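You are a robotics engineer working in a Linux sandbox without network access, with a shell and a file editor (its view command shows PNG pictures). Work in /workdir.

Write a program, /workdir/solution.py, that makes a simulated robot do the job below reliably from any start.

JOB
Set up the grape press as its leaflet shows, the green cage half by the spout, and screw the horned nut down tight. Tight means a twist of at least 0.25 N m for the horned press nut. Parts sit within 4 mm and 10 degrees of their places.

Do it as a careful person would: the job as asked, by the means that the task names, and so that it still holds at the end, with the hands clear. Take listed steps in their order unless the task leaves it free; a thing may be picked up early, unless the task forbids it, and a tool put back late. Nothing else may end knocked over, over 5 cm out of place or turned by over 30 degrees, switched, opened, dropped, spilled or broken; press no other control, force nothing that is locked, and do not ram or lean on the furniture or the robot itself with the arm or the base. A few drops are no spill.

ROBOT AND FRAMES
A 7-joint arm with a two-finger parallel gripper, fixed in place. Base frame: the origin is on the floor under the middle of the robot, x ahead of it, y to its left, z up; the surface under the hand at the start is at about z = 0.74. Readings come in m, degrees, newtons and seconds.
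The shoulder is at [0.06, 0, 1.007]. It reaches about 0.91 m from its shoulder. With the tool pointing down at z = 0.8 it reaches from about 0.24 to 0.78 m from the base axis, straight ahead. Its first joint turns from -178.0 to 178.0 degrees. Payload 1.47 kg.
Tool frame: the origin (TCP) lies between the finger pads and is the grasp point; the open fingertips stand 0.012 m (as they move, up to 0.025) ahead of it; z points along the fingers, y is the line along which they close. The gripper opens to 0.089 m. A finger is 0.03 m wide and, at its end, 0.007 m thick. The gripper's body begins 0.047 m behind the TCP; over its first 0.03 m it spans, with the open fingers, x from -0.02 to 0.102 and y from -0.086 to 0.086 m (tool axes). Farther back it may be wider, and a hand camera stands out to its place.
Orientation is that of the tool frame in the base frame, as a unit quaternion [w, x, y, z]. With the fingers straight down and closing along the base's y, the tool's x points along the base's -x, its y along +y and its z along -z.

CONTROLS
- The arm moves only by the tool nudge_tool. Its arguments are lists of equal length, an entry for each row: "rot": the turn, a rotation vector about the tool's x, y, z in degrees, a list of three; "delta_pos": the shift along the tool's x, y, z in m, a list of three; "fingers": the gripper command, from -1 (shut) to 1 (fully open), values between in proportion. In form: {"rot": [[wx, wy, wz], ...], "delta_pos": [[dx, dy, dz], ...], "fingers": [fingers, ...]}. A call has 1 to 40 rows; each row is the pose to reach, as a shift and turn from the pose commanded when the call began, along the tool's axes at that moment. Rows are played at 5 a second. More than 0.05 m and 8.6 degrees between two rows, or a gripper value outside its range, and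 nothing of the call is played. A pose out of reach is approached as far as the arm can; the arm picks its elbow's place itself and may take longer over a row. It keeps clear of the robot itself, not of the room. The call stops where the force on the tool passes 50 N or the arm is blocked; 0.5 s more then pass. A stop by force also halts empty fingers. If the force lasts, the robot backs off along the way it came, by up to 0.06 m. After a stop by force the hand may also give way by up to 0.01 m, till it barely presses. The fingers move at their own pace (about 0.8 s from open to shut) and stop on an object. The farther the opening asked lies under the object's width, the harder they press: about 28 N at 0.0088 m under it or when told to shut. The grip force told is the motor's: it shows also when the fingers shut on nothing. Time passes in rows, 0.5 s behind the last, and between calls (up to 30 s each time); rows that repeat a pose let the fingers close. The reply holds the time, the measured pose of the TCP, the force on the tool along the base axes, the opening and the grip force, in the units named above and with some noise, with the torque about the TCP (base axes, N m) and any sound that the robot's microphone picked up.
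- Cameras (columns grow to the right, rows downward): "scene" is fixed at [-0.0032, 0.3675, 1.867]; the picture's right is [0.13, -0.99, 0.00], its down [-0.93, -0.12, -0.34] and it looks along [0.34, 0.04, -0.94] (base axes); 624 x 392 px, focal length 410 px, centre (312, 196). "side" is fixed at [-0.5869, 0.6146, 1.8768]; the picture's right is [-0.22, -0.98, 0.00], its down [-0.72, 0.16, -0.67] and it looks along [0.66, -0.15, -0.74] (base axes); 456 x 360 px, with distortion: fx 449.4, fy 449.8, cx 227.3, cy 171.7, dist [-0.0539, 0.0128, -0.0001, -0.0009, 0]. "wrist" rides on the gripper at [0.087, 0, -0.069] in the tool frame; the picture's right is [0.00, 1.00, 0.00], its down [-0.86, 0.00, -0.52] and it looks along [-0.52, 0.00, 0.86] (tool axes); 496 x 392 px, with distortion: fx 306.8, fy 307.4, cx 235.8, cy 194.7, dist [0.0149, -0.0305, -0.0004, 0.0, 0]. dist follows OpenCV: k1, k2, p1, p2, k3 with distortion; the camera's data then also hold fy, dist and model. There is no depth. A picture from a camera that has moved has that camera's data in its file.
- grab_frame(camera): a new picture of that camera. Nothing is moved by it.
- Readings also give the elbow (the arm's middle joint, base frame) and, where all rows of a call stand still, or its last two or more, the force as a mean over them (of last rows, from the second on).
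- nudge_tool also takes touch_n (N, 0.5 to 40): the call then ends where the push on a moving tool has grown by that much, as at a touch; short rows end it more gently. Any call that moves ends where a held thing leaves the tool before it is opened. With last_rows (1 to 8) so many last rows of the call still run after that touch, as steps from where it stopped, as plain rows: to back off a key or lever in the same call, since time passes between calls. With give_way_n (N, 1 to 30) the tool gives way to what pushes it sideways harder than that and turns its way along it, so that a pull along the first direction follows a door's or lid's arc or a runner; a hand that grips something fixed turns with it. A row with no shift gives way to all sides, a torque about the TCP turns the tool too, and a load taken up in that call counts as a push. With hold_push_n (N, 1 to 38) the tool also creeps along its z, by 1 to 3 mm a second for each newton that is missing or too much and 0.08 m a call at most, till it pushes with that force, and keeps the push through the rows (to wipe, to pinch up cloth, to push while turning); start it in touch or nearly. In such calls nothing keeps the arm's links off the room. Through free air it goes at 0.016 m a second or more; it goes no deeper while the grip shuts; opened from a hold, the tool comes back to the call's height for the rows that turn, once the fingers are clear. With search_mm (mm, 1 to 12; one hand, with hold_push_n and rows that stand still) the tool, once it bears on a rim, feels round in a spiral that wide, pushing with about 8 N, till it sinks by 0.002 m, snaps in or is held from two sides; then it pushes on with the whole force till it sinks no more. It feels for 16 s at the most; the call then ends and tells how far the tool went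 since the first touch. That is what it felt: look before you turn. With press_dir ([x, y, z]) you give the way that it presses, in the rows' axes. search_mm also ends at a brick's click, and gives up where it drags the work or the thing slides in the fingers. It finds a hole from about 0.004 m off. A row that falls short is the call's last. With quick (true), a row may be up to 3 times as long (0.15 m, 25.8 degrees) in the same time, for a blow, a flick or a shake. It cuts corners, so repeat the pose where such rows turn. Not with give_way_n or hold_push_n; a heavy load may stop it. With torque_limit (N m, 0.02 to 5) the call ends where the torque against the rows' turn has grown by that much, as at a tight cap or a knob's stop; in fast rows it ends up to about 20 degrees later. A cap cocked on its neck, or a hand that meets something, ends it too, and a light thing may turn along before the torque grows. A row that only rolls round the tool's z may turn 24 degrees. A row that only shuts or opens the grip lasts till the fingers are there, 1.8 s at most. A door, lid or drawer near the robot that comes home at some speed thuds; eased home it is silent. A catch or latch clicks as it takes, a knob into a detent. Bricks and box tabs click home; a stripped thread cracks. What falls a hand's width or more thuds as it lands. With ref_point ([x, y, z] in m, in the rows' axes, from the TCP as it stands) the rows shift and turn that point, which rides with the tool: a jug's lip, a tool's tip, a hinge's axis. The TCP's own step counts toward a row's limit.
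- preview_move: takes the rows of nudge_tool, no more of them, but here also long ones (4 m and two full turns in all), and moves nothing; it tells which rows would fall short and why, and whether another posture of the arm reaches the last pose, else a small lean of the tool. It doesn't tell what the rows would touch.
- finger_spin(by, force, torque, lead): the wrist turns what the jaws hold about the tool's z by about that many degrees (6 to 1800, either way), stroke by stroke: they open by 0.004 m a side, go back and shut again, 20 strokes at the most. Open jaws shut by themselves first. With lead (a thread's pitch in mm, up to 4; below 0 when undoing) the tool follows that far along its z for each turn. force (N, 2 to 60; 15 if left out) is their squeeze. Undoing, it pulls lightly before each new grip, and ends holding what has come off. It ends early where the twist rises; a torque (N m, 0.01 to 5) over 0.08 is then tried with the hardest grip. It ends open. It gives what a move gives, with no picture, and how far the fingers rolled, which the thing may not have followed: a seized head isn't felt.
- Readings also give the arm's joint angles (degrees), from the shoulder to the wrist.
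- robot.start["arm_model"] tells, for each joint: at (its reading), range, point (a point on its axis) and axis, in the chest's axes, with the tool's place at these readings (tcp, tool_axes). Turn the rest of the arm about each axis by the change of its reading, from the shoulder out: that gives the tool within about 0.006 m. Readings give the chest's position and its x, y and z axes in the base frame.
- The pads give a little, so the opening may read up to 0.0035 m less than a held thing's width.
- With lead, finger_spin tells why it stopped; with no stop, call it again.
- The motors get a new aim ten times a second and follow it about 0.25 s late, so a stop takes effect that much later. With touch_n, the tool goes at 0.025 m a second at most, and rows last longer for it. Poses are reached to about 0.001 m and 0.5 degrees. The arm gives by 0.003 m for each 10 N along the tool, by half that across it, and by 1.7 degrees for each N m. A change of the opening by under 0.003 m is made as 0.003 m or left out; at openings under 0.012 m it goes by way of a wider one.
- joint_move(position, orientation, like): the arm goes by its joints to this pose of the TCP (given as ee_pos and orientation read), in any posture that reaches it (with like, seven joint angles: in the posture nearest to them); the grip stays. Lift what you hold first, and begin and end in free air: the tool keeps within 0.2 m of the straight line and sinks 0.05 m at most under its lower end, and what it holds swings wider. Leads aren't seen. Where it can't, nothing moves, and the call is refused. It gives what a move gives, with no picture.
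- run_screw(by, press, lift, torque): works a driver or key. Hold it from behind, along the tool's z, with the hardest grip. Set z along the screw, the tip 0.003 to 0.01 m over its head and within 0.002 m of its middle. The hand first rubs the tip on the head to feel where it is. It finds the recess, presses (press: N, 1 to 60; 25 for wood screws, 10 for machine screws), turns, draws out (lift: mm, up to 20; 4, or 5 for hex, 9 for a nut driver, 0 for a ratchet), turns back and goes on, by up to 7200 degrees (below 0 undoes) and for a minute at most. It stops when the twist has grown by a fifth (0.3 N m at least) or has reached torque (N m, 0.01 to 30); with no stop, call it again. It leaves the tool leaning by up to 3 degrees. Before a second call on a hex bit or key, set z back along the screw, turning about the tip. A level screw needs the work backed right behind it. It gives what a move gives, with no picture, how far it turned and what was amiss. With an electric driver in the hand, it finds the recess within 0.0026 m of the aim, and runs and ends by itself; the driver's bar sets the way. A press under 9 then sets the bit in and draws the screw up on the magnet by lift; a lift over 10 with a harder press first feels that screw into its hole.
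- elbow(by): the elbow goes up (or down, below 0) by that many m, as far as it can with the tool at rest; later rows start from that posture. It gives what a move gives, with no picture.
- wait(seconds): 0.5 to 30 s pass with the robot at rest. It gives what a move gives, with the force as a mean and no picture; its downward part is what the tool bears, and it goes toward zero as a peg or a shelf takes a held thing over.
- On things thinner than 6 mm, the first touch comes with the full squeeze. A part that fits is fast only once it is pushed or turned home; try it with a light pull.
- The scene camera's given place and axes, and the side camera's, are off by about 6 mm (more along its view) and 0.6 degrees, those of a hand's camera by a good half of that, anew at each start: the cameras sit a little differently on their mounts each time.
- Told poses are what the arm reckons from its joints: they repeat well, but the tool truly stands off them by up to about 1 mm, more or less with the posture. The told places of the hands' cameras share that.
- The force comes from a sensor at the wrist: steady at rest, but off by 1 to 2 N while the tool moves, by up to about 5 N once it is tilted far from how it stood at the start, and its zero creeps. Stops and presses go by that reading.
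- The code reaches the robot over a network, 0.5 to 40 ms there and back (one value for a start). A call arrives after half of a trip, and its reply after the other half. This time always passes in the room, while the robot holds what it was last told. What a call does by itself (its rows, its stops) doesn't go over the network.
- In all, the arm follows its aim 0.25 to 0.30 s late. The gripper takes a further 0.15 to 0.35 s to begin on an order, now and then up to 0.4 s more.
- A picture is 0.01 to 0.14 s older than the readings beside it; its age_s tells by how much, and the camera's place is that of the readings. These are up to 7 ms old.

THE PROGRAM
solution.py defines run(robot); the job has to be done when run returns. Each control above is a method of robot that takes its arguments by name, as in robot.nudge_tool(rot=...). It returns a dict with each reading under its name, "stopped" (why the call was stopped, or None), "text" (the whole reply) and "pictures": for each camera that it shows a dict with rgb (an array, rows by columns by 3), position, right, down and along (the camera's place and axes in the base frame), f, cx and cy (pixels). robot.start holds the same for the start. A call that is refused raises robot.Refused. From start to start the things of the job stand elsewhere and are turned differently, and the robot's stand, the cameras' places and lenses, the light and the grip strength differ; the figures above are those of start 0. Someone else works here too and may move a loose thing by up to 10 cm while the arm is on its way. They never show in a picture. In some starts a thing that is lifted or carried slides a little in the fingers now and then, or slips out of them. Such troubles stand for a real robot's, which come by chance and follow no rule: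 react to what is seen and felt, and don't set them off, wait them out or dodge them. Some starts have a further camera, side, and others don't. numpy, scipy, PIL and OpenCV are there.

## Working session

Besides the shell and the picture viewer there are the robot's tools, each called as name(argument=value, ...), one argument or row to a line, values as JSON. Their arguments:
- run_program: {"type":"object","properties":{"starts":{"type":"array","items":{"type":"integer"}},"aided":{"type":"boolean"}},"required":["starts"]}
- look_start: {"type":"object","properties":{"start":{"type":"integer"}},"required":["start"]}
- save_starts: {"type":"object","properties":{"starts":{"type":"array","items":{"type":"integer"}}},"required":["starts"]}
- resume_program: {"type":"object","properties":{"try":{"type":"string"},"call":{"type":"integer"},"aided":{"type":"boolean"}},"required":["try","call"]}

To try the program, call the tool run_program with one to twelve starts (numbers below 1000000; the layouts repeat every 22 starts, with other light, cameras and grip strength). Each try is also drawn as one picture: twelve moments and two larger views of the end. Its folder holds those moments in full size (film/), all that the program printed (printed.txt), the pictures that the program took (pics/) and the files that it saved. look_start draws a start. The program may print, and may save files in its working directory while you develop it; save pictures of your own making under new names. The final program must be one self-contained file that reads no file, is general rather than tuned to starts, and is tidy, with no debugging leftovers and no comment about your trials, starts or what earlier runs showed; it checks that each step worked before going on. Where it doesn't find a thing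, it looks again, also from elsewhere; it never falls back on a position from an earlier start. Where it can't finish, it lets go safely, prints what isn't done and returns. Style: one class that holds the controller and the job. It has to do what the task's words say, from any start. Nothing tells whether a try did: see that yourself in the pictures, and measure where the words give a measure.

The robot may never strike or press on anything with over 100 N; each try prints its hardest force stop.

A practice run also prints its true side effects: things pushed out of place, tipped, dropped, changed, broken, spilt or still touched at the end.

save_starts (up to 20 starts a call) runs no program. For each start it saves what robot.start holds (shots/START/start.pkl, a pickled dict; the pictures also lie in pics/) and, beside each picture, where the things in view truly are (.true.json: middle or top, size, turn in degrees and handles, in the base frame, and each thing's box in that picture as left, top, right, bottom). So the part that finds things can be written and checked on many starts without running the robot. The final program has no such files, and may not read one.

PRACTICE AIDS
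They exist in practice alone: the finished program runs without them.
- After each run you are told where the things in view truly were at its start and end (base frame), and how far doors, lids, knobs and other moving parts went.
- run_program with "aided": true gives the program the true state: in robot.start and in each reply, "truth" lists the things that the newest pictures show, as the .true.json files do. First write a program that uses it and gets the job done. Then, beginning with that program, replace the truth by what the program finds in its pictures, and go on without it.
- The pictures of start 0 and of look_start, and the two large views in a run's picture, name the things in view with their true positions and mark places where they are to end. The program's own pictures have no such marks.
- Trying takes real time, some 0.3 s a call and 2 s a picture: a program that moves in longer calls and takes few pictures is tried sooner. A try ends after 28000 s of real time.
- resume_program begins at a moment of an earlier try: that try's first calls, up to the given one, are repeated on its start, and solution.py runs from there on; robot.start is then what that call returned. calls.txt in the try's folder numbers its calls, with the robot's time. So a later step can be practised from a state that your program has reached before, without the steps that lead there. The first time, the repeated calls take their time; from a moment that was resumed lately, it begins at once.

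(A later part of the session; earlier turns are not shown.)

```bash
cd /workdir && ls && wc -l src/*.py && cat build.py && cat src/a_geometry.py
```

```text
D7.npy
ba.py
build.py
core.py
delta7.npy
dims.py
dims2.py
dims3.py
dims4.py
explore_hand.py
geo.py
hand.py
leaf.py
lib_explore.py
m7.py
off.py
pics
runs
sheet.py
shots
solution.py
src
start0
t1.py
t2.py
t3.py
v
  336 src/a_geometry.py
  133 src/b_vision.py
  139 src/c_find.py
   67 src/d_plan.py
  414 src/e_job.py
   89 src/t_survey.py
  109 src/z_dev.py
 1287 total
"""build.py final | dev [last] | resume RUN first [last]"""
import sys,pickle
src=''.join(open(f'/workdir/src/{n}.py').read() for n in ('a_geometry','b_vision','c_find','d_plan','e_job'))
mode=sys.argv[1]
if mode!='final':
    a=sys.argv[2:]; blob=None; first=0
    if mode=='resume':
        blob=open(f'/workdir/runs/{a[0]}/state{a[1]}.pk','rb').read(); first=int(a[1]); a=a[2:]
        print('resume at call',pickle.loads(blob)['n_calls'])
    src+=open('/workdir/src/z_dev.py').read()+f'\nRESUME={blob!r}\nFIRST={first}\nLAST={int(a[0]) if a else 99}\n'
open('/workdir/solution.py','w').write(src)
"""Sets up the grape press as its leaflet shows and screws the horned nut down tight.

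Every part is known by a small model of its edges. The wrist camera finds the parts, and the
models are fitted to its pictures before each grasp, in the hand and after each placing.
Models are written in mm, poses are 4 x 4 matrices in m, and angles are in degrees.
"""
from functools import lru_cache
from types import SimpleNamespace as Bag

import cv2
import numpy as np
from numpy.linalg import inv, norm
from scipy.spatial import ConvexHull
from scipy.spatial.transform import Rotation

MM = 0.001


# ---------------------------------------------------------------- poses

def frame(x=0.0, y=0.0, z=0.0, yaw=0.0, pitch=0.0, roll=0.0):
    """A pose from a place in mm and three angles."""
    pose = np.eye(4)
    pose[:3, :3] = Rotation.from_euler("ZYX", [yaw, pitch, roll], degrees=True).as_matrix()
    pose[:3, 3] = np.array([x, y, z]) * MM
    return pose


def twist(x):
    """A pose from a shift in mm and a rotation vector."""
    pose = np.eye(4)
    pose[:3, :3] = cv2.Rodrigues(np.radians(x[3:6]))[0]
    pose[:3, 3] = np.asarray(x[:3]) * MM
    return pose


def untwist(pose):
    return np.r_[pose[:3, 3] / MM, Rotation.from_matrix(pose[:3, :3]).as_rotvec(degrees=True)]


def shifted(pose, by):
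    """The pose moved along the base axes by so many mm."""
    return frame(*by) @ pose


def raised(pose, mm):
    return shifted(pose, (0, 0, mm))


def downward(x, y, z, yaw=0.0, lean=0.0):
    """A tool pose pointing down, its camera toward yaw, its wrist leaning to the camera's side."""
    return frame(x, y, z, yaw, lean, 180)


def apply(pose, points):
    return np.asarray(points) @ pose[:3, :3].T + pose[:3, 3]


def level(pose, about):
    """The pose set upright by a turn about one of its own places, which is given as a pose."""
    upright = frame(yaw=heading(pose[:, 0]))
    upright[:3, 3] = apply(pose, about[:3, 3]) - apply(upright, about[:3, 3])
    return upright


def unit(v):
    return v / (norm(v, axis=-1, keepdims=True) + 1e-12)


def heading(v):
    return np.degrees(np.arctan2(v[1], v[0]))


def wrap(angle, period=360):
    return (angle + period / 2) % period - period / 2


def polar(r, angles, z=0.0, at=(0, 0)):
    a = np.radians(np.atleast_1d(angles))
    return np.c_[at[0] + r * np.cos(a), at[1] + r * np.sin(a), np.full(len(a), z)]


# ---------------------------------------------------------------- models
# A model is a list of pieces. An "edge" piece holds samples of [point, direction, radius]; a
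# radius makes the sample the outline of a round body. A "solid" piece is a convex body.

def line(p, q, r=0.0):
    p, q = np.array(p, float), np.array(q, float)
    n = max(1, round(norm(q - p) / 3))
    points = np.linspace(p, q, 2 * n + 1)[1::2]
    return [("edge", np.c_[points, np.tile(unit(q - p), (n, 1)), np.full(n, r)])]


def path(*points):
    return [piece for p, q in zip(points, points[1:]) for piece in line(p, q)]


def arc(r, z, at=(0, 0), span=(0, 360)):
    turn = span[1] - span[0]
    n = round(max(r * np.radians(turn) / 3, turn / 22))
    a = np.linspace(*span, 2 * n + 1)[1::2]
    return [("edge", np.c_[polar(r, a, z, at), polar(1, a + 90), np.zeros(n)])]


def rod(p, q, r):
    return line(p, q, r) + line(p, q, -r)


def solid(points):
    return [("solid", np.array(points, float))]


def ball(centre, r):
    axes = polar(1, np.arange(0, 360, 30))
    body = np.r_[axes, axes[:, [0, 2, 1]], axes[:, [2, 0, 1]]] * r + centre
    return [("edge", np.c_[np.tile(centre, (12, 1)), axes, np.full(12, r)])] + solid(body)


def column(r, z0, z1, at=(0, 0), span=(0, 360)):
    a = np.linspace(*span, 25)
    return solid(np.r_[polar(r, a, z0, at), polar(r, a, z1, at)])


def drum(r, z0, z1, at=(0, 0)):
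    return arc(r, z0, at) + arc(r, z1, at) + rod((*at, z0), (*at, z1), r) + column(r, z0, z1, at)


def corners(x, y, z, yaw=0.0):
    ring = [(x[0], y[0]), (x[1], y[0]), (x[1], y[1]), (x[0], y[1])]
    return apply(frame(yaw=yaw), [(*corner, height) for height in z for corner in ring])


def slab(x, y, z, yaw=0.0):
    return solid(corners(x, y, z, yaw))


def box(x, y, z, yaw=0.0):
    c = corners(x, y, z, yaw)
    posts = [piece for p, q in zip(c[:4], c[4:]) for piece in line(p, q)]
    return path(*c[:4], c[0]) + path(*c[4:], c[4]) + posts + solid(c)


def shape(pieces):
    """Turns pieces into edge samples and convex bodies, in m."""
    edges = np.vstack([a for kind, a in pieces if kind == "edge"] + [np.zeros((0, 7))])
    bodies = []
    for points in (a * MM for kind, a in pieces if kind == "solid"):
        planes = np.unique(ConvexHull(points).equations.round(6), axis=0)
        middle = (points.min(0) + points.max(0)) / 2
        bodies.append(Bag(points=points, planes=planes, middle=middle,
                          radius=norm(points - middle, axis=1).max()))
    return Bag(edges=edges * [MM, MM, MM, 1, 1, 1, MM], bodies=bodies,
               points=np.vstack([body.points for body in bodies] + [np.zeros((0, 3))]))


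FLOOR, SPINDLE_TOP = 36.2, 182


def press_model():
    """The base: the origin is on the table under the spindle, x points to the spout."""
    top = 51.3
    m = arc(106, top, span=(11.4, 348.6)) + arc(100.7, top, span=(7.7, 352.3))
    m += arc(98.8, FLOOR, span=(7.7, 352.3)) + column(105, 31.5, FLOOR)
    for a in range(18, 350, 12):
        m += slab((101, 105.7), (-11, 11), (31.5, top), a)
    for s in (1, -1):
        rim = [(104, 20.9), (140, 20.9), (140, 13.4), (120.6, 13.4), (120.6, 17.7), (115.5, 17.7),
               (115.5, 13.4), (100, 13.4)]
        m += path(*[(x, s * y, top) for x, y in rim])
        m += path((104, s * 13.4, FLOOR), (140, s * 13.4, FLOOR), (140, s * 13.4, top))
        m += path((104, s * 20.9, 32), (140, s * 20.9, 32), (140, s * 20.9, top))
        m += slab((100, 140), (s * 13.4, s * 20.9), (32, top))
    m += line((140, -13.4, FLOOR), (140, 13.4, FLOOR)) + line((140, -20.9, 32), (140, 20.9, 32))
    m += slab((100, 140), (-20.9, 20.9), (32, FLOOR))
    m += arc(5.4, SPINDLE_TOP) + rod((0, 0, FLOOR), (0, 0, SPINDLE_TOP - 3), 7.7)
    m += column(7.7, FLOOR, SPINDLE_TOP)
    for foot in polar(106, (60, 180, 300)):
        m += arc(16.8, 5, foot[:2]) + column(16.8, 0, 5, foot[:2])
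    return m


def board_model():
    """The origin is the middle of the notch, x points to the knob."""
    m = column(68, 0, 14, span=(-89, 89))
    for z in (0, 14):
        m += arc(68, z, span=(-89, 89)) + arc(14, z, span=(-86, 86))
        m += line((1, 14, z), (1, 68, z)) + line((1, -14, z), (1, -68, z))
    m += line((1, 68, 0), (1, 68, 14)) + line((1, -68, 0), (1, -68, 14))
    return m + drum(8.8, 26, 33, (42, 0)) + arc(6.5, 14, (42, 0)) + column(6.5, 14, 26, (42, 0))


def cage_model(lug):
    """The origin is on the cage's axis, x points to the middle of the wall."""
    m = []
    for k in range(10):
        c = corners((72, 80), (-10, 10), (0, 82), (k - 4.5) * 18)
        m += path(*c[4:], c[4]) + line(c[1], c[2]) + line(c[0], c[3]) + solid(c)
        for i in {0: (0, 1), 9: (2, 3)}.get(k, ()):
            m += line(c[i], c[i + 4])
    for z in (12, 24, 60, 72):
        m += arc(82.4, z, span=(-80, 80))
    for y in (96, -96):
        m += drum(8, lug, lug + 20, (0, y)) + arc(3.7, lug + 20, (0, y))
    return m


def nut_model():
    m = drum(19, 3, 20.4) + arc(16, 23.4) + arc(8.35, 23.4) + column(16, 0, 23.4)
    for s in (1, -1):
        m += rod((s * 19, 0, 13.4), (s * 32, 0, 13.4), 5.4) + ball((s * 47, 0, 31.5), 7.7)
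        m += rod((s * 38, 0, 16), (s * 42, 0, 22), 5.4) + slab((s * 19, s * 42), (-4, 4), (9, 18))
    return m


def pin_model():
    m = arc(6.5, 77) + rod((0, 0, 66), (0, 0, 75), 8) + column(8, 66, 76)
    m += arc(6.5, 46.6) + rod((0, 0, 46.6), (0, 0, 62), 6.5) + column(6.5, 46.6, 66)
    return m + rod((0, 0, 3), (0, 0, 46.6), 3) + column(3, 0, 46.6)


SHAPES = {name: shape(model) for name, model in dict(
    press=press_model(),
    rack=box((-67, 67), (-24, 24), (0, 30)),
    strainer=box((-4, 4), (-17, 17), (27, 39)) + box((-1.9, 1.9), (-17, 17), (0, 27)),
    sleeve=drum(12, 0, 60) + arc(8.5, 60),
    board=board_model(),
    block=box((-49.85, 49.85), (-11.85, 11.85), (0, 24)),
    black=cage_model(23),
    green=cage_model(45),
    pin=pin_model(),
    plate=(box((-42, 42), (-24, 24), (0, 9)) + arc(21, 9) + arc(18, 20) + arc(8.9, 20)
           + column(18, 9, 20)),
    ring=drum(17.7, 0, 9) + arc(8.6, 9),
    nut=nut_model(),
).items()}


# ---------------------------------------------------------------- the hand

CAMERA = frame(86.6, 0, -69.8, pitch=-31.17) @ frame(yaw=90)
OPEN = 88.9
OPEN_FINGERS = shape([piece for s in (1, -1) for piece in (
    line((-14.2, s * 44.45, 7), (-14.2, s * 44.45, -17))
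    + line((-10, s * 44.45, 10.2), (11, s * 44.45, 10.2))
    + path(*[(14, s * y, 11.6) for y in (47, 48, 49, 50)])
    + line((16, s * 51.5, 7), (16, s * 51.5, -5)))])


def fingertip(opening):
    """How far the fingertips stand ahead of the TCP at this opening, in mm."""
    return np.sqrt(55 ** 2 - (opening / 2 - 9) ** 2) - 29.9


@lru_cache(maxsize=None)
def hand_shape(opening):
    """The gripper and its camera in the tool frame, with points spread over their edges."""
    h, t = opening / 2, fingertip(opening)
    elbow = (52 + 0.76 * h, -37 - 0.7 * h)
    m = []
    for s in (1, -1):
        for half, section in (
                (15.7, [(h, t), (h + 7, t), (h + 7, t - 42), (h, t - 42)]),
                (8.5, [(h + 7, t - 9), (h + 13, t - 9), (h + 13, t - 42), (h + 7, t - 42)]),
                (14.5, [(h, t - 42), (h + 14, t - 40), elbow, (45, -90), (12, -75)])):
            m += solid([(x, s * y, z) for x in (-half, half) for y, z in section])
    fingers = shape(m)
    m += solid(np.r_[corners((-20, 20), (-50, 50), [-47]), corners((-38, 38), (-46, 46), [-150])])
    m += slab((-57, -30), (-18, 18), (-119, -80)) + slab((70, 107), (-23, 23), (-99, -64))
    m += slab((30, 80), (-10, 10), (-125, -85)) + slab((-45, 45), (-45, 45), (-230, -150))
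    points = []
    for body in shape(m).bodies:
        pairs = {(i, j) for face in ConvexHull(body.points).simplices for i in face for j in face}
        for p, q in (body.points[[i, j]] for i, j in pairs if i < j):
            spacing = 4 * MM if max(p[2], q[2]) > -10 * MM else 8 * MM
            points.append(np.linspace(p, q, int(norm(q - p) / spacing) + 2))
    return Bag(fingers=fingers, points=np.unique(np.vstack(points).round(4), axis=0))


def gap(points, things, limit=30.0, overhangs=False):
    """How near the points come to the things, in mm (below 0 inside, at most limit).

    The room under a thing counts as taken, as it is for what comes from above, unless
    overhangs is set.
    """
    for thing in things:
        normals_of = thing.pose[:3, :3].T
        for body in thing.shape.bodies:
            middle = apply(thing.pose, body.middle)
            near = points[norm(points[:, :2] - middle[:2], axis=1) < body.radius + max(limit, 0) * MM]
            if len(near):
                normals = body.planes[:, :3] @ normals_of
                distance = (near - thing.pose[:3, 3]) @ normals.T + body.planes[:, 3]
                sides = overhangs | (normals[:, 2] > -0.7)
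                limit = min(limit, distance[:, sides].max(1).min() / MM)
    return limit


# ---------------------------------------------------------------- the arm

def arm_from(start):
    model, chest = start["arm_model"], np.array(start["chest position"])
    tool = np.eye(4)
    tool[:3, :3] = Rotation.from_matrix(np.transpose(model["tool_axes"])).as_matrix()
    tool[:3, 3] = chest + model["tcp"]
    return Bag(at=np.array(model["at"]), limits=np.array(model["range"]), tool=tool,
               points=chest + model["point"], axes=unit(np.array(model["axis"])))


def bearing(arm, place):
    return heading(place - arm.points[0])


def posture(arm, pose):
    """The joint angles, with the elbow up, that reach the pose with some reserve; else None."""
    facing = bearing(arm, pose[:3, 3])
    angles = np.array([facing, 10, 0, 80, 0, 90, wrap(facing - heading(pose[:3, 0]))])
    free = [0, 1, 3, 4, 5, 6]
    for _ in range(15):
        chain, joints = np.eye(4), []
        for point, axis, turn in zip(arm.points, arm.axes, angles - arm.at):
            joints.append((apply(chain, point), chain[:3, :3] @ axis))
            joint = twist(np.r_[0, 0, 0, axis * turn])
            joint[:3, 3] = point - joint[:3, :3] @ point
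            chain = chain @ joint
        now = chain @ arm.tool
        error = np.r_[pose[:3, 3] - now[:3, 3],
                      Rotation.from_matrix(pose[:3, :3] @ now[:3, :3].T).as_rotvec()]
        if norm(error) < 1e-4:
            angles[6] = wrap(angles[6])
            inside = (angles > arm.limits[:, 0] + 8) & (angles < arm.limits[:, 1] - 8)
            return angles if inside.all() and 30 < angles[3] < 163 and angles[5] > 12 else None
        points, axes = np.array(joints)[free].transpose(1, 0, 2)
        slopes = np.c_[np.cross(axes, now[:3, 3] - points), axes].T
        step = np.degrees(np.linalg.solve(slopes.T @ slopes + 1e-6 * np.eye(6), slopes.T @ error))
        angles[free] += step * min(1, 25 / abs(step).max())
    return None
```

```bash
cd /workdir && cat src/b_vision.py src/c_find.py
```

```text
# ---------------------------------------------------------------- pictures

def make_view(picture, tcp=None, opening=None):
    """Prepares a picture; for the wrist camera, the TCP's place and the opening come with it."""
    rgb = cv2.GaussianBlur(picture["rgb"].astype(np.float32), (0, 0), 0.7)
    mix = np.array([[0.3, 0.5, 0.2], [0.8, -0.8, 0], [0.35, 0.35, -0.7]], np.float32)
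    pose, tool = np.eye(4), None
    axes = np.c_[picture["right"], picture["down"], picture["along"]]
    pose[:3, :3] = Rotation.from_matrix(axes).as_matrix()
    pose[:3, 3] = picture["position"]
    if tcp is not None:
        tool = pose @ inv(CAMERA)
        tool[:3, 3] = tcp
    return Bag(rgb=rgb, tone=rgb @ mix.T, pose=pose, tool=tool, opening=opening,
               focal=np.array([picture["f"], picture.get("fy", picture["f"])]),
               centre=np.array([picture["cx"], picture["cy"]]),
               dist=picture.get("dist", np.zeros(5)))


def project(view, points):
    """Pixels of points that are given in the camera's frame."""
    x, y = np.clip(points[:, :2] / np.maximum(points[:, 2:], 0.01), -3, 3).T
    k1, k2, p1, p2, k3 = view.dist
    s = np.minimum(x * x + y * y, 1.5)
    gain = 1 + s * (k1 + s * (k2 + s * k3))
    return np.c_[x * gain + 2 * p1 * x * y + p2 * (s + 2 * x * x),
                 y * gain + 2 * p2 * x * y + p1 * (s + 2 * y * y)] * view.focal + view.centre


def sample(image, pixels):
    pixels = pixels.astype(np.float32)
    return cv2.remap(image, pixels[..., 0], pixels[..., 1], cv2.INTER_LINEAR,
                     borderMode=cv2.BORDER_REPLICATE)


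def outline(edges, pose):
    """Points and directions of a model's edges as a camera sees them; pose is in its frame."""
    points, along = apply(pose, edges[:, :3]), edges[:, 3:6] @ pose[:3, :3].T
    return points + edges[:, 6:] * unit(np.cross(along, points)), along


def hidden(points, model, pose, skin=0.4 * MM):
    """Which points lie behind the model; points and pose are in the camera's frame."""
    back = inv(pose)
    eye, points = back[:3, 3], apply(back, points)
    rays, out = unit(points - eye), np.zeros(len(points), bool)
    for body in model.bodies:
        to_body = body.middle - eye
        i = np.flatnonzero(~out & (to_body @ to_body - (rays @ to_body) ** 2 < body.radius ** 2))
        if len(i):
            near = points[i] @ body.planes[:, :3].T + body.planes[:, 3] + skin
            far = body.planes[:, :3] @ eye + body.planes[:, 3] + skin
            t = near / (near - far + 1e-12)
            enter = np.where(near > 0, np.where(far > 0, 2.0, t), 0.0).max(1)
            leave = np.where((near <= 0) & (far > 0), t, 1.0).min(1)
            out[i] = enter < leave
    return out


def in_sight(view, points, covers=()):
    """Which points (camera frame) show in the picture, past the fingers and (model, pose) covers."""
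    pixels, size = project(view, points), np.array(view.rgb.shape[1::-1])
    ok = (points[:, 2] > 0.03) & (pixels > 4).all(1) & (pixels < size - 5).all(1)
    if view.tool is not None:
        fingers = hand_shape(round(view.opening)).fingers
        ok[ok] = ~hidden(points[ok], fingers, inv(view.pose) @ view.tool, -1.2 * MM)
    for model, pose in covers:
        ok[ok] = ~hidden(points[ok], model, pose)
    return ok


def visible_edges(view, model, pose, covers):
    points, along = outline(model.edges, pose)
    broadside = norm(np.cross(along, unit(points)), axis=1) > 0.15
    return model.edges[broadside & in_sight(view, points, [(model, pose), *covers])]


def search_edges(view, edges, pose, reach):
    """Looks across each model edge, up to reach pixels, for the nearest clear edge of the picture."""
    points, along = outline(edges, pose)
    pixels = project(view, points)
    along = unit(project(view, points + along * 1e-4) - pixels)
    normal = along[:, ::-1] * [1, -1]
    steps = np.arange(-reach - 1.0, reach + 1.1, 0.5)
    across = pixels[:, None] + steps[None, :, None] * normal[:, None]
    tone = sum(sample(view.tone, across + k * along[:, None]) for k in (-1.2, 0, 1.2)) / 3
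    slope = norm(tone[:, 2:] - tone[:, :-2], axis=2)
    left, mid, right, steps = slope[:, :-2], slope[:, 1:-1], slope[:, 2:], steps[2:-2]
    clarity = np.where((mid >= left) & (mid > right), mid ** 2 / (mid ** 2 + 25), 0)
    best = (clarity * mid ** 0.25 * np.exp(-1.5 * (steps / reach) ** 2)).argmax(1)
    pick = np.arange(len(pixels)), best
    peak = np.clip((right - left)[pick] / ((2 * mid - left - right)[pick] + 1e-6), -1, 1)
    return pixels, normal, steps[best] + 0.25 * peak, clarity[pick]


def fit_edges(sights, poses, spread, reaches=(6, 4, 3, 2, 2)):
    """Finds the parameters x for which the models' edges lie on the edges of the pictures.

    sights lists (view, model, covers), poses(x) gives each model's pose in its camera, and
    spread tells how far from zero each parameter is expected. The result holds x and, for each
    sight, the number of edge samples in view and the share of them that the picture supports.
    """
    spread = np.maximum(np.asarray(spread, float), 1e-6)
    x = np.zeros(len(spread))
    support = np.zeros(len(sights))
    for reach in reaches:
        now = poses(x)
        edges = [visible_edges(view, model, pose, covers)
                 for (view, model, covers), pose in zip(sights, now)]
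        count = np.array([len(e) for e in edges])
        used = np.flatnonzero(count)
        if count.sum() < 8:
            return Bag(x=x, count=count, support=support * 0, mean=0.0)
        found = [search_edges(sights[i][0], edges[i], now[i], reach) for i in used]
        pixels, normal, offset, clarity = (np.concatenate(a) for a in zip(*found))

        def across(moved):
            parts = [project(sights[i][0], outline(edges[i], moved[i])[0]) for i in used]
            return ((np.vstack(parts) - pixels) * normal).sum(1)

        slopes = np.array([across(poses(x + d / 100)) * 100 if d.max() > 1e-5 else offset * 0
                           for d in np.diag(spread)]).T
        step = np.zeros(len(x))
        for scale in reach * np.array([1.0, 0.5, 0.3, 0.2, 0.2]):
            weight = clarity / (1 + ((offset - slopes @ step) / scale) ** 2) ** 2
            step = np.linalg.solve((slopes.T * weight) @ slopes + np.eye(len(x)),
                                   slopes.T @ (weight * offset) - x / spread)
        x = x + step * spread
    agree = clarity * (abs(offset - slopes @ step) < 0.9)
    support[used] = [a.mean() for a in np.split(agree, np.cumsum(count[used])[:-1])]
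    return Bag(x=x, count=count, support=support, mean=float(agree.mean()))


# ---------------------------------------------------------------- finding parts

def kind(count, colour, face, period, proof, foot=0):
    """count: how many there are; face: the height of the face that shows from above;
    period: the turn after which it looks the same (0 if round); proof: the least sum of
    likeness and edge support that counts as found; foot: its height over the table."""
    return Bag(count=count, colour=colour, face=face, period=period, proof=proof, foot=foot)


KINDS = dict(press=kind(1, "red", 46, 360, 1.9), green=kind(1, "wood", 82, 360, 1.3),
             black=kind(1, "wood", 82, 360, 1.3), board=kind(2, "wood", 14, 360, 1.75),
             block=kind(6, "wood", 24, 180, 2.05), rack=kind(1, "wood", 30, 180, 2.0),
             plate=kind(1, "red", 13, 180, 1.7), nut=kind(1, "dark", 22, 180, 1.5),
             strainer=kind(1, "shiny", 39, 180, 1.8, foot=16), pin=kind(2, "shiny", 77, 0, 1.8),
             ring=kind(1, "shiny", 9, 0, 1.9), sleeve=kind(1, "hollow", 60, 0, 1.7))
CELL = 2 * MM


def colour_map(view, name):
    """How well each pixel has the named colour (0 to 1), judged against the table's own."""
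    r, g, b = np.log(view.rgb + 8).transpose(2, 0, 1)
    layers = np.array([r - b, r - 2 * g + b, (r + g + b) / 3])
    upper = layers[:, :len(r) * 5 // 8].reshape(3, -1)
    table = np.median(upper[:, upper[0] <= np.percentile(upper[0], 35)], axis=1)
    warm, red, light = layers - table[:, None, None]

    def ramp(values, low, high):
        return np.clip((values - low) / (high - low), 0, 1)

    return dict(red=lambda: ramp(red, 0.2, 0.35),
                wood=lambda: ramp(warm, 0.3, 0.5) * ramp(red, 0.42, 0.27),
                green=lambda: ramp(red, -0.15, -0.3) * ramp(light, 0.2, 0),
                shiny=lambda: np.maximum(ramp(red, -0.2, -0.33), ramp(light, 0.25, 0.42)),
                dark=lambda: ramp(light, -0.15, -0.4) * ramp(warm, 0.6, 0.4),
                white=lambda: ramp(light, 0.3, 0.4) * ramp(warm, 0.6, 0.5),
                hollow=lambda: ramp(light, -0.5, -1.0))[name]().astype(np.float32)


def mosaic(views, colour, height):
    """Lays the views flat on a level plane. The layers are the colour and the edges' direction."""
    feet = [view.pose[:3, 3] + view.pose[:3, 2] * (height - view.pose[2, 3]) / view.pose[2, 2]
            for view in views]
    extent = [min(0.9, 0.85 * norm(foot - view.pose[:3, 3])) for foot, view in zip(feet, views)]
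    low = np.min([foot[:2] - e for foot, e in zip(feet, extent)], axis=0)
    high = np.max([foot[:2] + e for foot, e in zip(feet, extent)], axis=0)
    total = np.zeros((*((high - low) / CELL + 2).astype(int), 4), np.float32)
    for view, foot, e in zip(views, feet, extent):
        (i, j), n = ((foot[:2] - e - low) / CELL).astype(int), int(2 * e / CELL)
        grid = np.stack(np.mgrid[i:i + n, j:j + n], axis=2).reshape(-1, 2) * CELL + low
        points = apply(inv(view.pose), np.c_[grid, np.full(len(grid), height)])
        pixels = project(view, points).reshape(n, n, 2)
        steepness = (view.pose[2, 3] - height) / norm(points, axis=1)
        weight = (in_sight(view, points) * steepness ** 6).reshape(n, n, 1)
        dx, dy = np.gradient(sample(view.tone, pixels), axis=(0, 1))
        energy = (dx * dx + dy * dy).sum(2) + 30
        layers = [sample(colour_map(view, colour), pixels), (dx * dx - dy * dy).sum(2) / energy,
                  2 * (dx * dy).sum(2) / energy, np.ones((n, n))]
        total[i:i + n, j:j + n] += np.dstack(layers) * weight
    return total[..., :3] / (total[..., 3:] + 0.002), low


@lru_cache(maxsize=None)
def template(name, yaw):
    """What the mosaic looks like round a part that stands at this yaw."""
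    model, face, turn = SHAPES[name], KINDS[name].face * MM, frame(yaw=yaw)
    half = int(norm(model.points[:, :2], axis=1).max() / CELL) + 6
    inside = np.zeros((2 * half + 1, 2 * half + 1), np.uint8)
    for body in model.bodies:
        if -0.012 < body.points[:, 2].max() - face < 0.018:
            rim = apply(turn, body.points)[:, 1::-1] / CELL + half
            cv2.fillConvexPoly(inside, cv2.convexHull((rim * 16).astype(np.int32)), 1, shift=4)
    core = cv2.erode(inside, np.ones((2, 2) if name == "nut" else (3, 3), np.uint8))
    around = cv2.dilate(inside, np.ones((9, 9), np.uint8)) - cv2.dilate(inside, np.ones((3, 3), np.uint8))
    layers = np.zeros((*inside.shape, 3), np.float32)
    layers[..., 0] = core / core.sum() - 0.7 * around / around.sum()
    above = frame(z=-5000) @ turn
    points, along = outline(model.edges, above)
    keep = (abs(points[:, 2] + 5 - face) < 0.0095) & (abs(along[:, 2]) < 0.5)
    keep[keep] = ~hidden(points[keep], model, above)
    angle = 2 * np.arctan2(along[keep, 1], along[keep, 0])
    i, j = (points[keep, :2] / CELL + half).round().astype(int).T
    np.add.at(layers[..., 1:], (i, j), -np.c_[np.cos(angle), np.sin(angle)] / keep.sum())
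    return layers


def candidates(name, views, table, most):
    """The places where the views look most like this part, as (score, pose), the best first."""
    part = KINDS[name]
    layers, low = mosaic(views, part.colour, table + (part.foot + part.face) * MM)
    yaws = np.arange(0, part.period, 5) if part.period else [0]
    half = len(template(name, 0)) // 2
    layers = np.pad(layers, ((half, half), (half, half), (0, 0)))
    best, turned = -np.inf, 0
    for yaw in yaws:
        score = cv2.matchTemplate(layers, template(name, yaw), cv2.TM_CCORR)
        best, turned = np.maximum(best, score), np.where(score > best, yaw, turned)
    found = []
    for _ in range(most):
        i, j = np.unravel_index(best.argmax(), best.shape)
        x, y = (low + np.array([i, j]) * CELL) / MM
        found.append((float(best[i, j]), frame(x, y, table / MM + part.foot, turned[i, j])))
        best[max(0, i - 8):i + 9, max(0, j - 8):j + 9] = -1
    return found


def fit_part(name, pose, views, others, spread, reaches=(5, 4, 3, 2, 2)):
    """Refines a part's pose in the views; others are the things that may hide it."""
    backs = [inv(view.pose) for view in views]
    sights = [(view, SHAPES[name], [(o.shape, back @ o.pose) for o in others])
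              for view, back in zip(views, backs)]
    fit = fit_edges(sights, lambda x: [back @ pose @ twist(x) for back in backs], spread, reaches)
    fit.pose = pose @ twist(fit.x)
    return fit


def greenness(pose, views):
    """How green the places are where the green cage half has its lugs."""
    lugs = np.vstack([polar(6, range(0, 360, 45), 65, (0, y)) for y in (96, -96)]) * MM
    values = [[0.0]]
    for view in views:
        points = apply(inv(view.pose) @ pose, lugs)
        colours = sample(colour_map(view, "green"), project(view, points)[None])[0]
        values.append(colours[in_sight(view, points)])
    return np.concatenate(values).mean()


def leaflet_shape(views, press):
    """A body round the white sheet that leans away behind the press, in the press's frame."""
    layers, low = mosaic(views, "white", press[2, 3])
    white = cv2.morphologyEx((layers[..., 0] > 0.6).astype(np.uint8), cv2.MORPH_OPEN, np.ones((5, 5)))
    cells = np.argwhere(white) * CELL + low
    foot = apply(inv(press), np.c_[cells, np.full(len(cells), press[2, 3])]) / MM
    foot = foot[foot[:, 0] < -125]
    if len(foot) < 200:
        return None
    foot = foot[ConvexHull(foot[:, :2]).vertices]
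    return shape(solid(np.r_[foot, foot + (-120, 0, 270)]))
```

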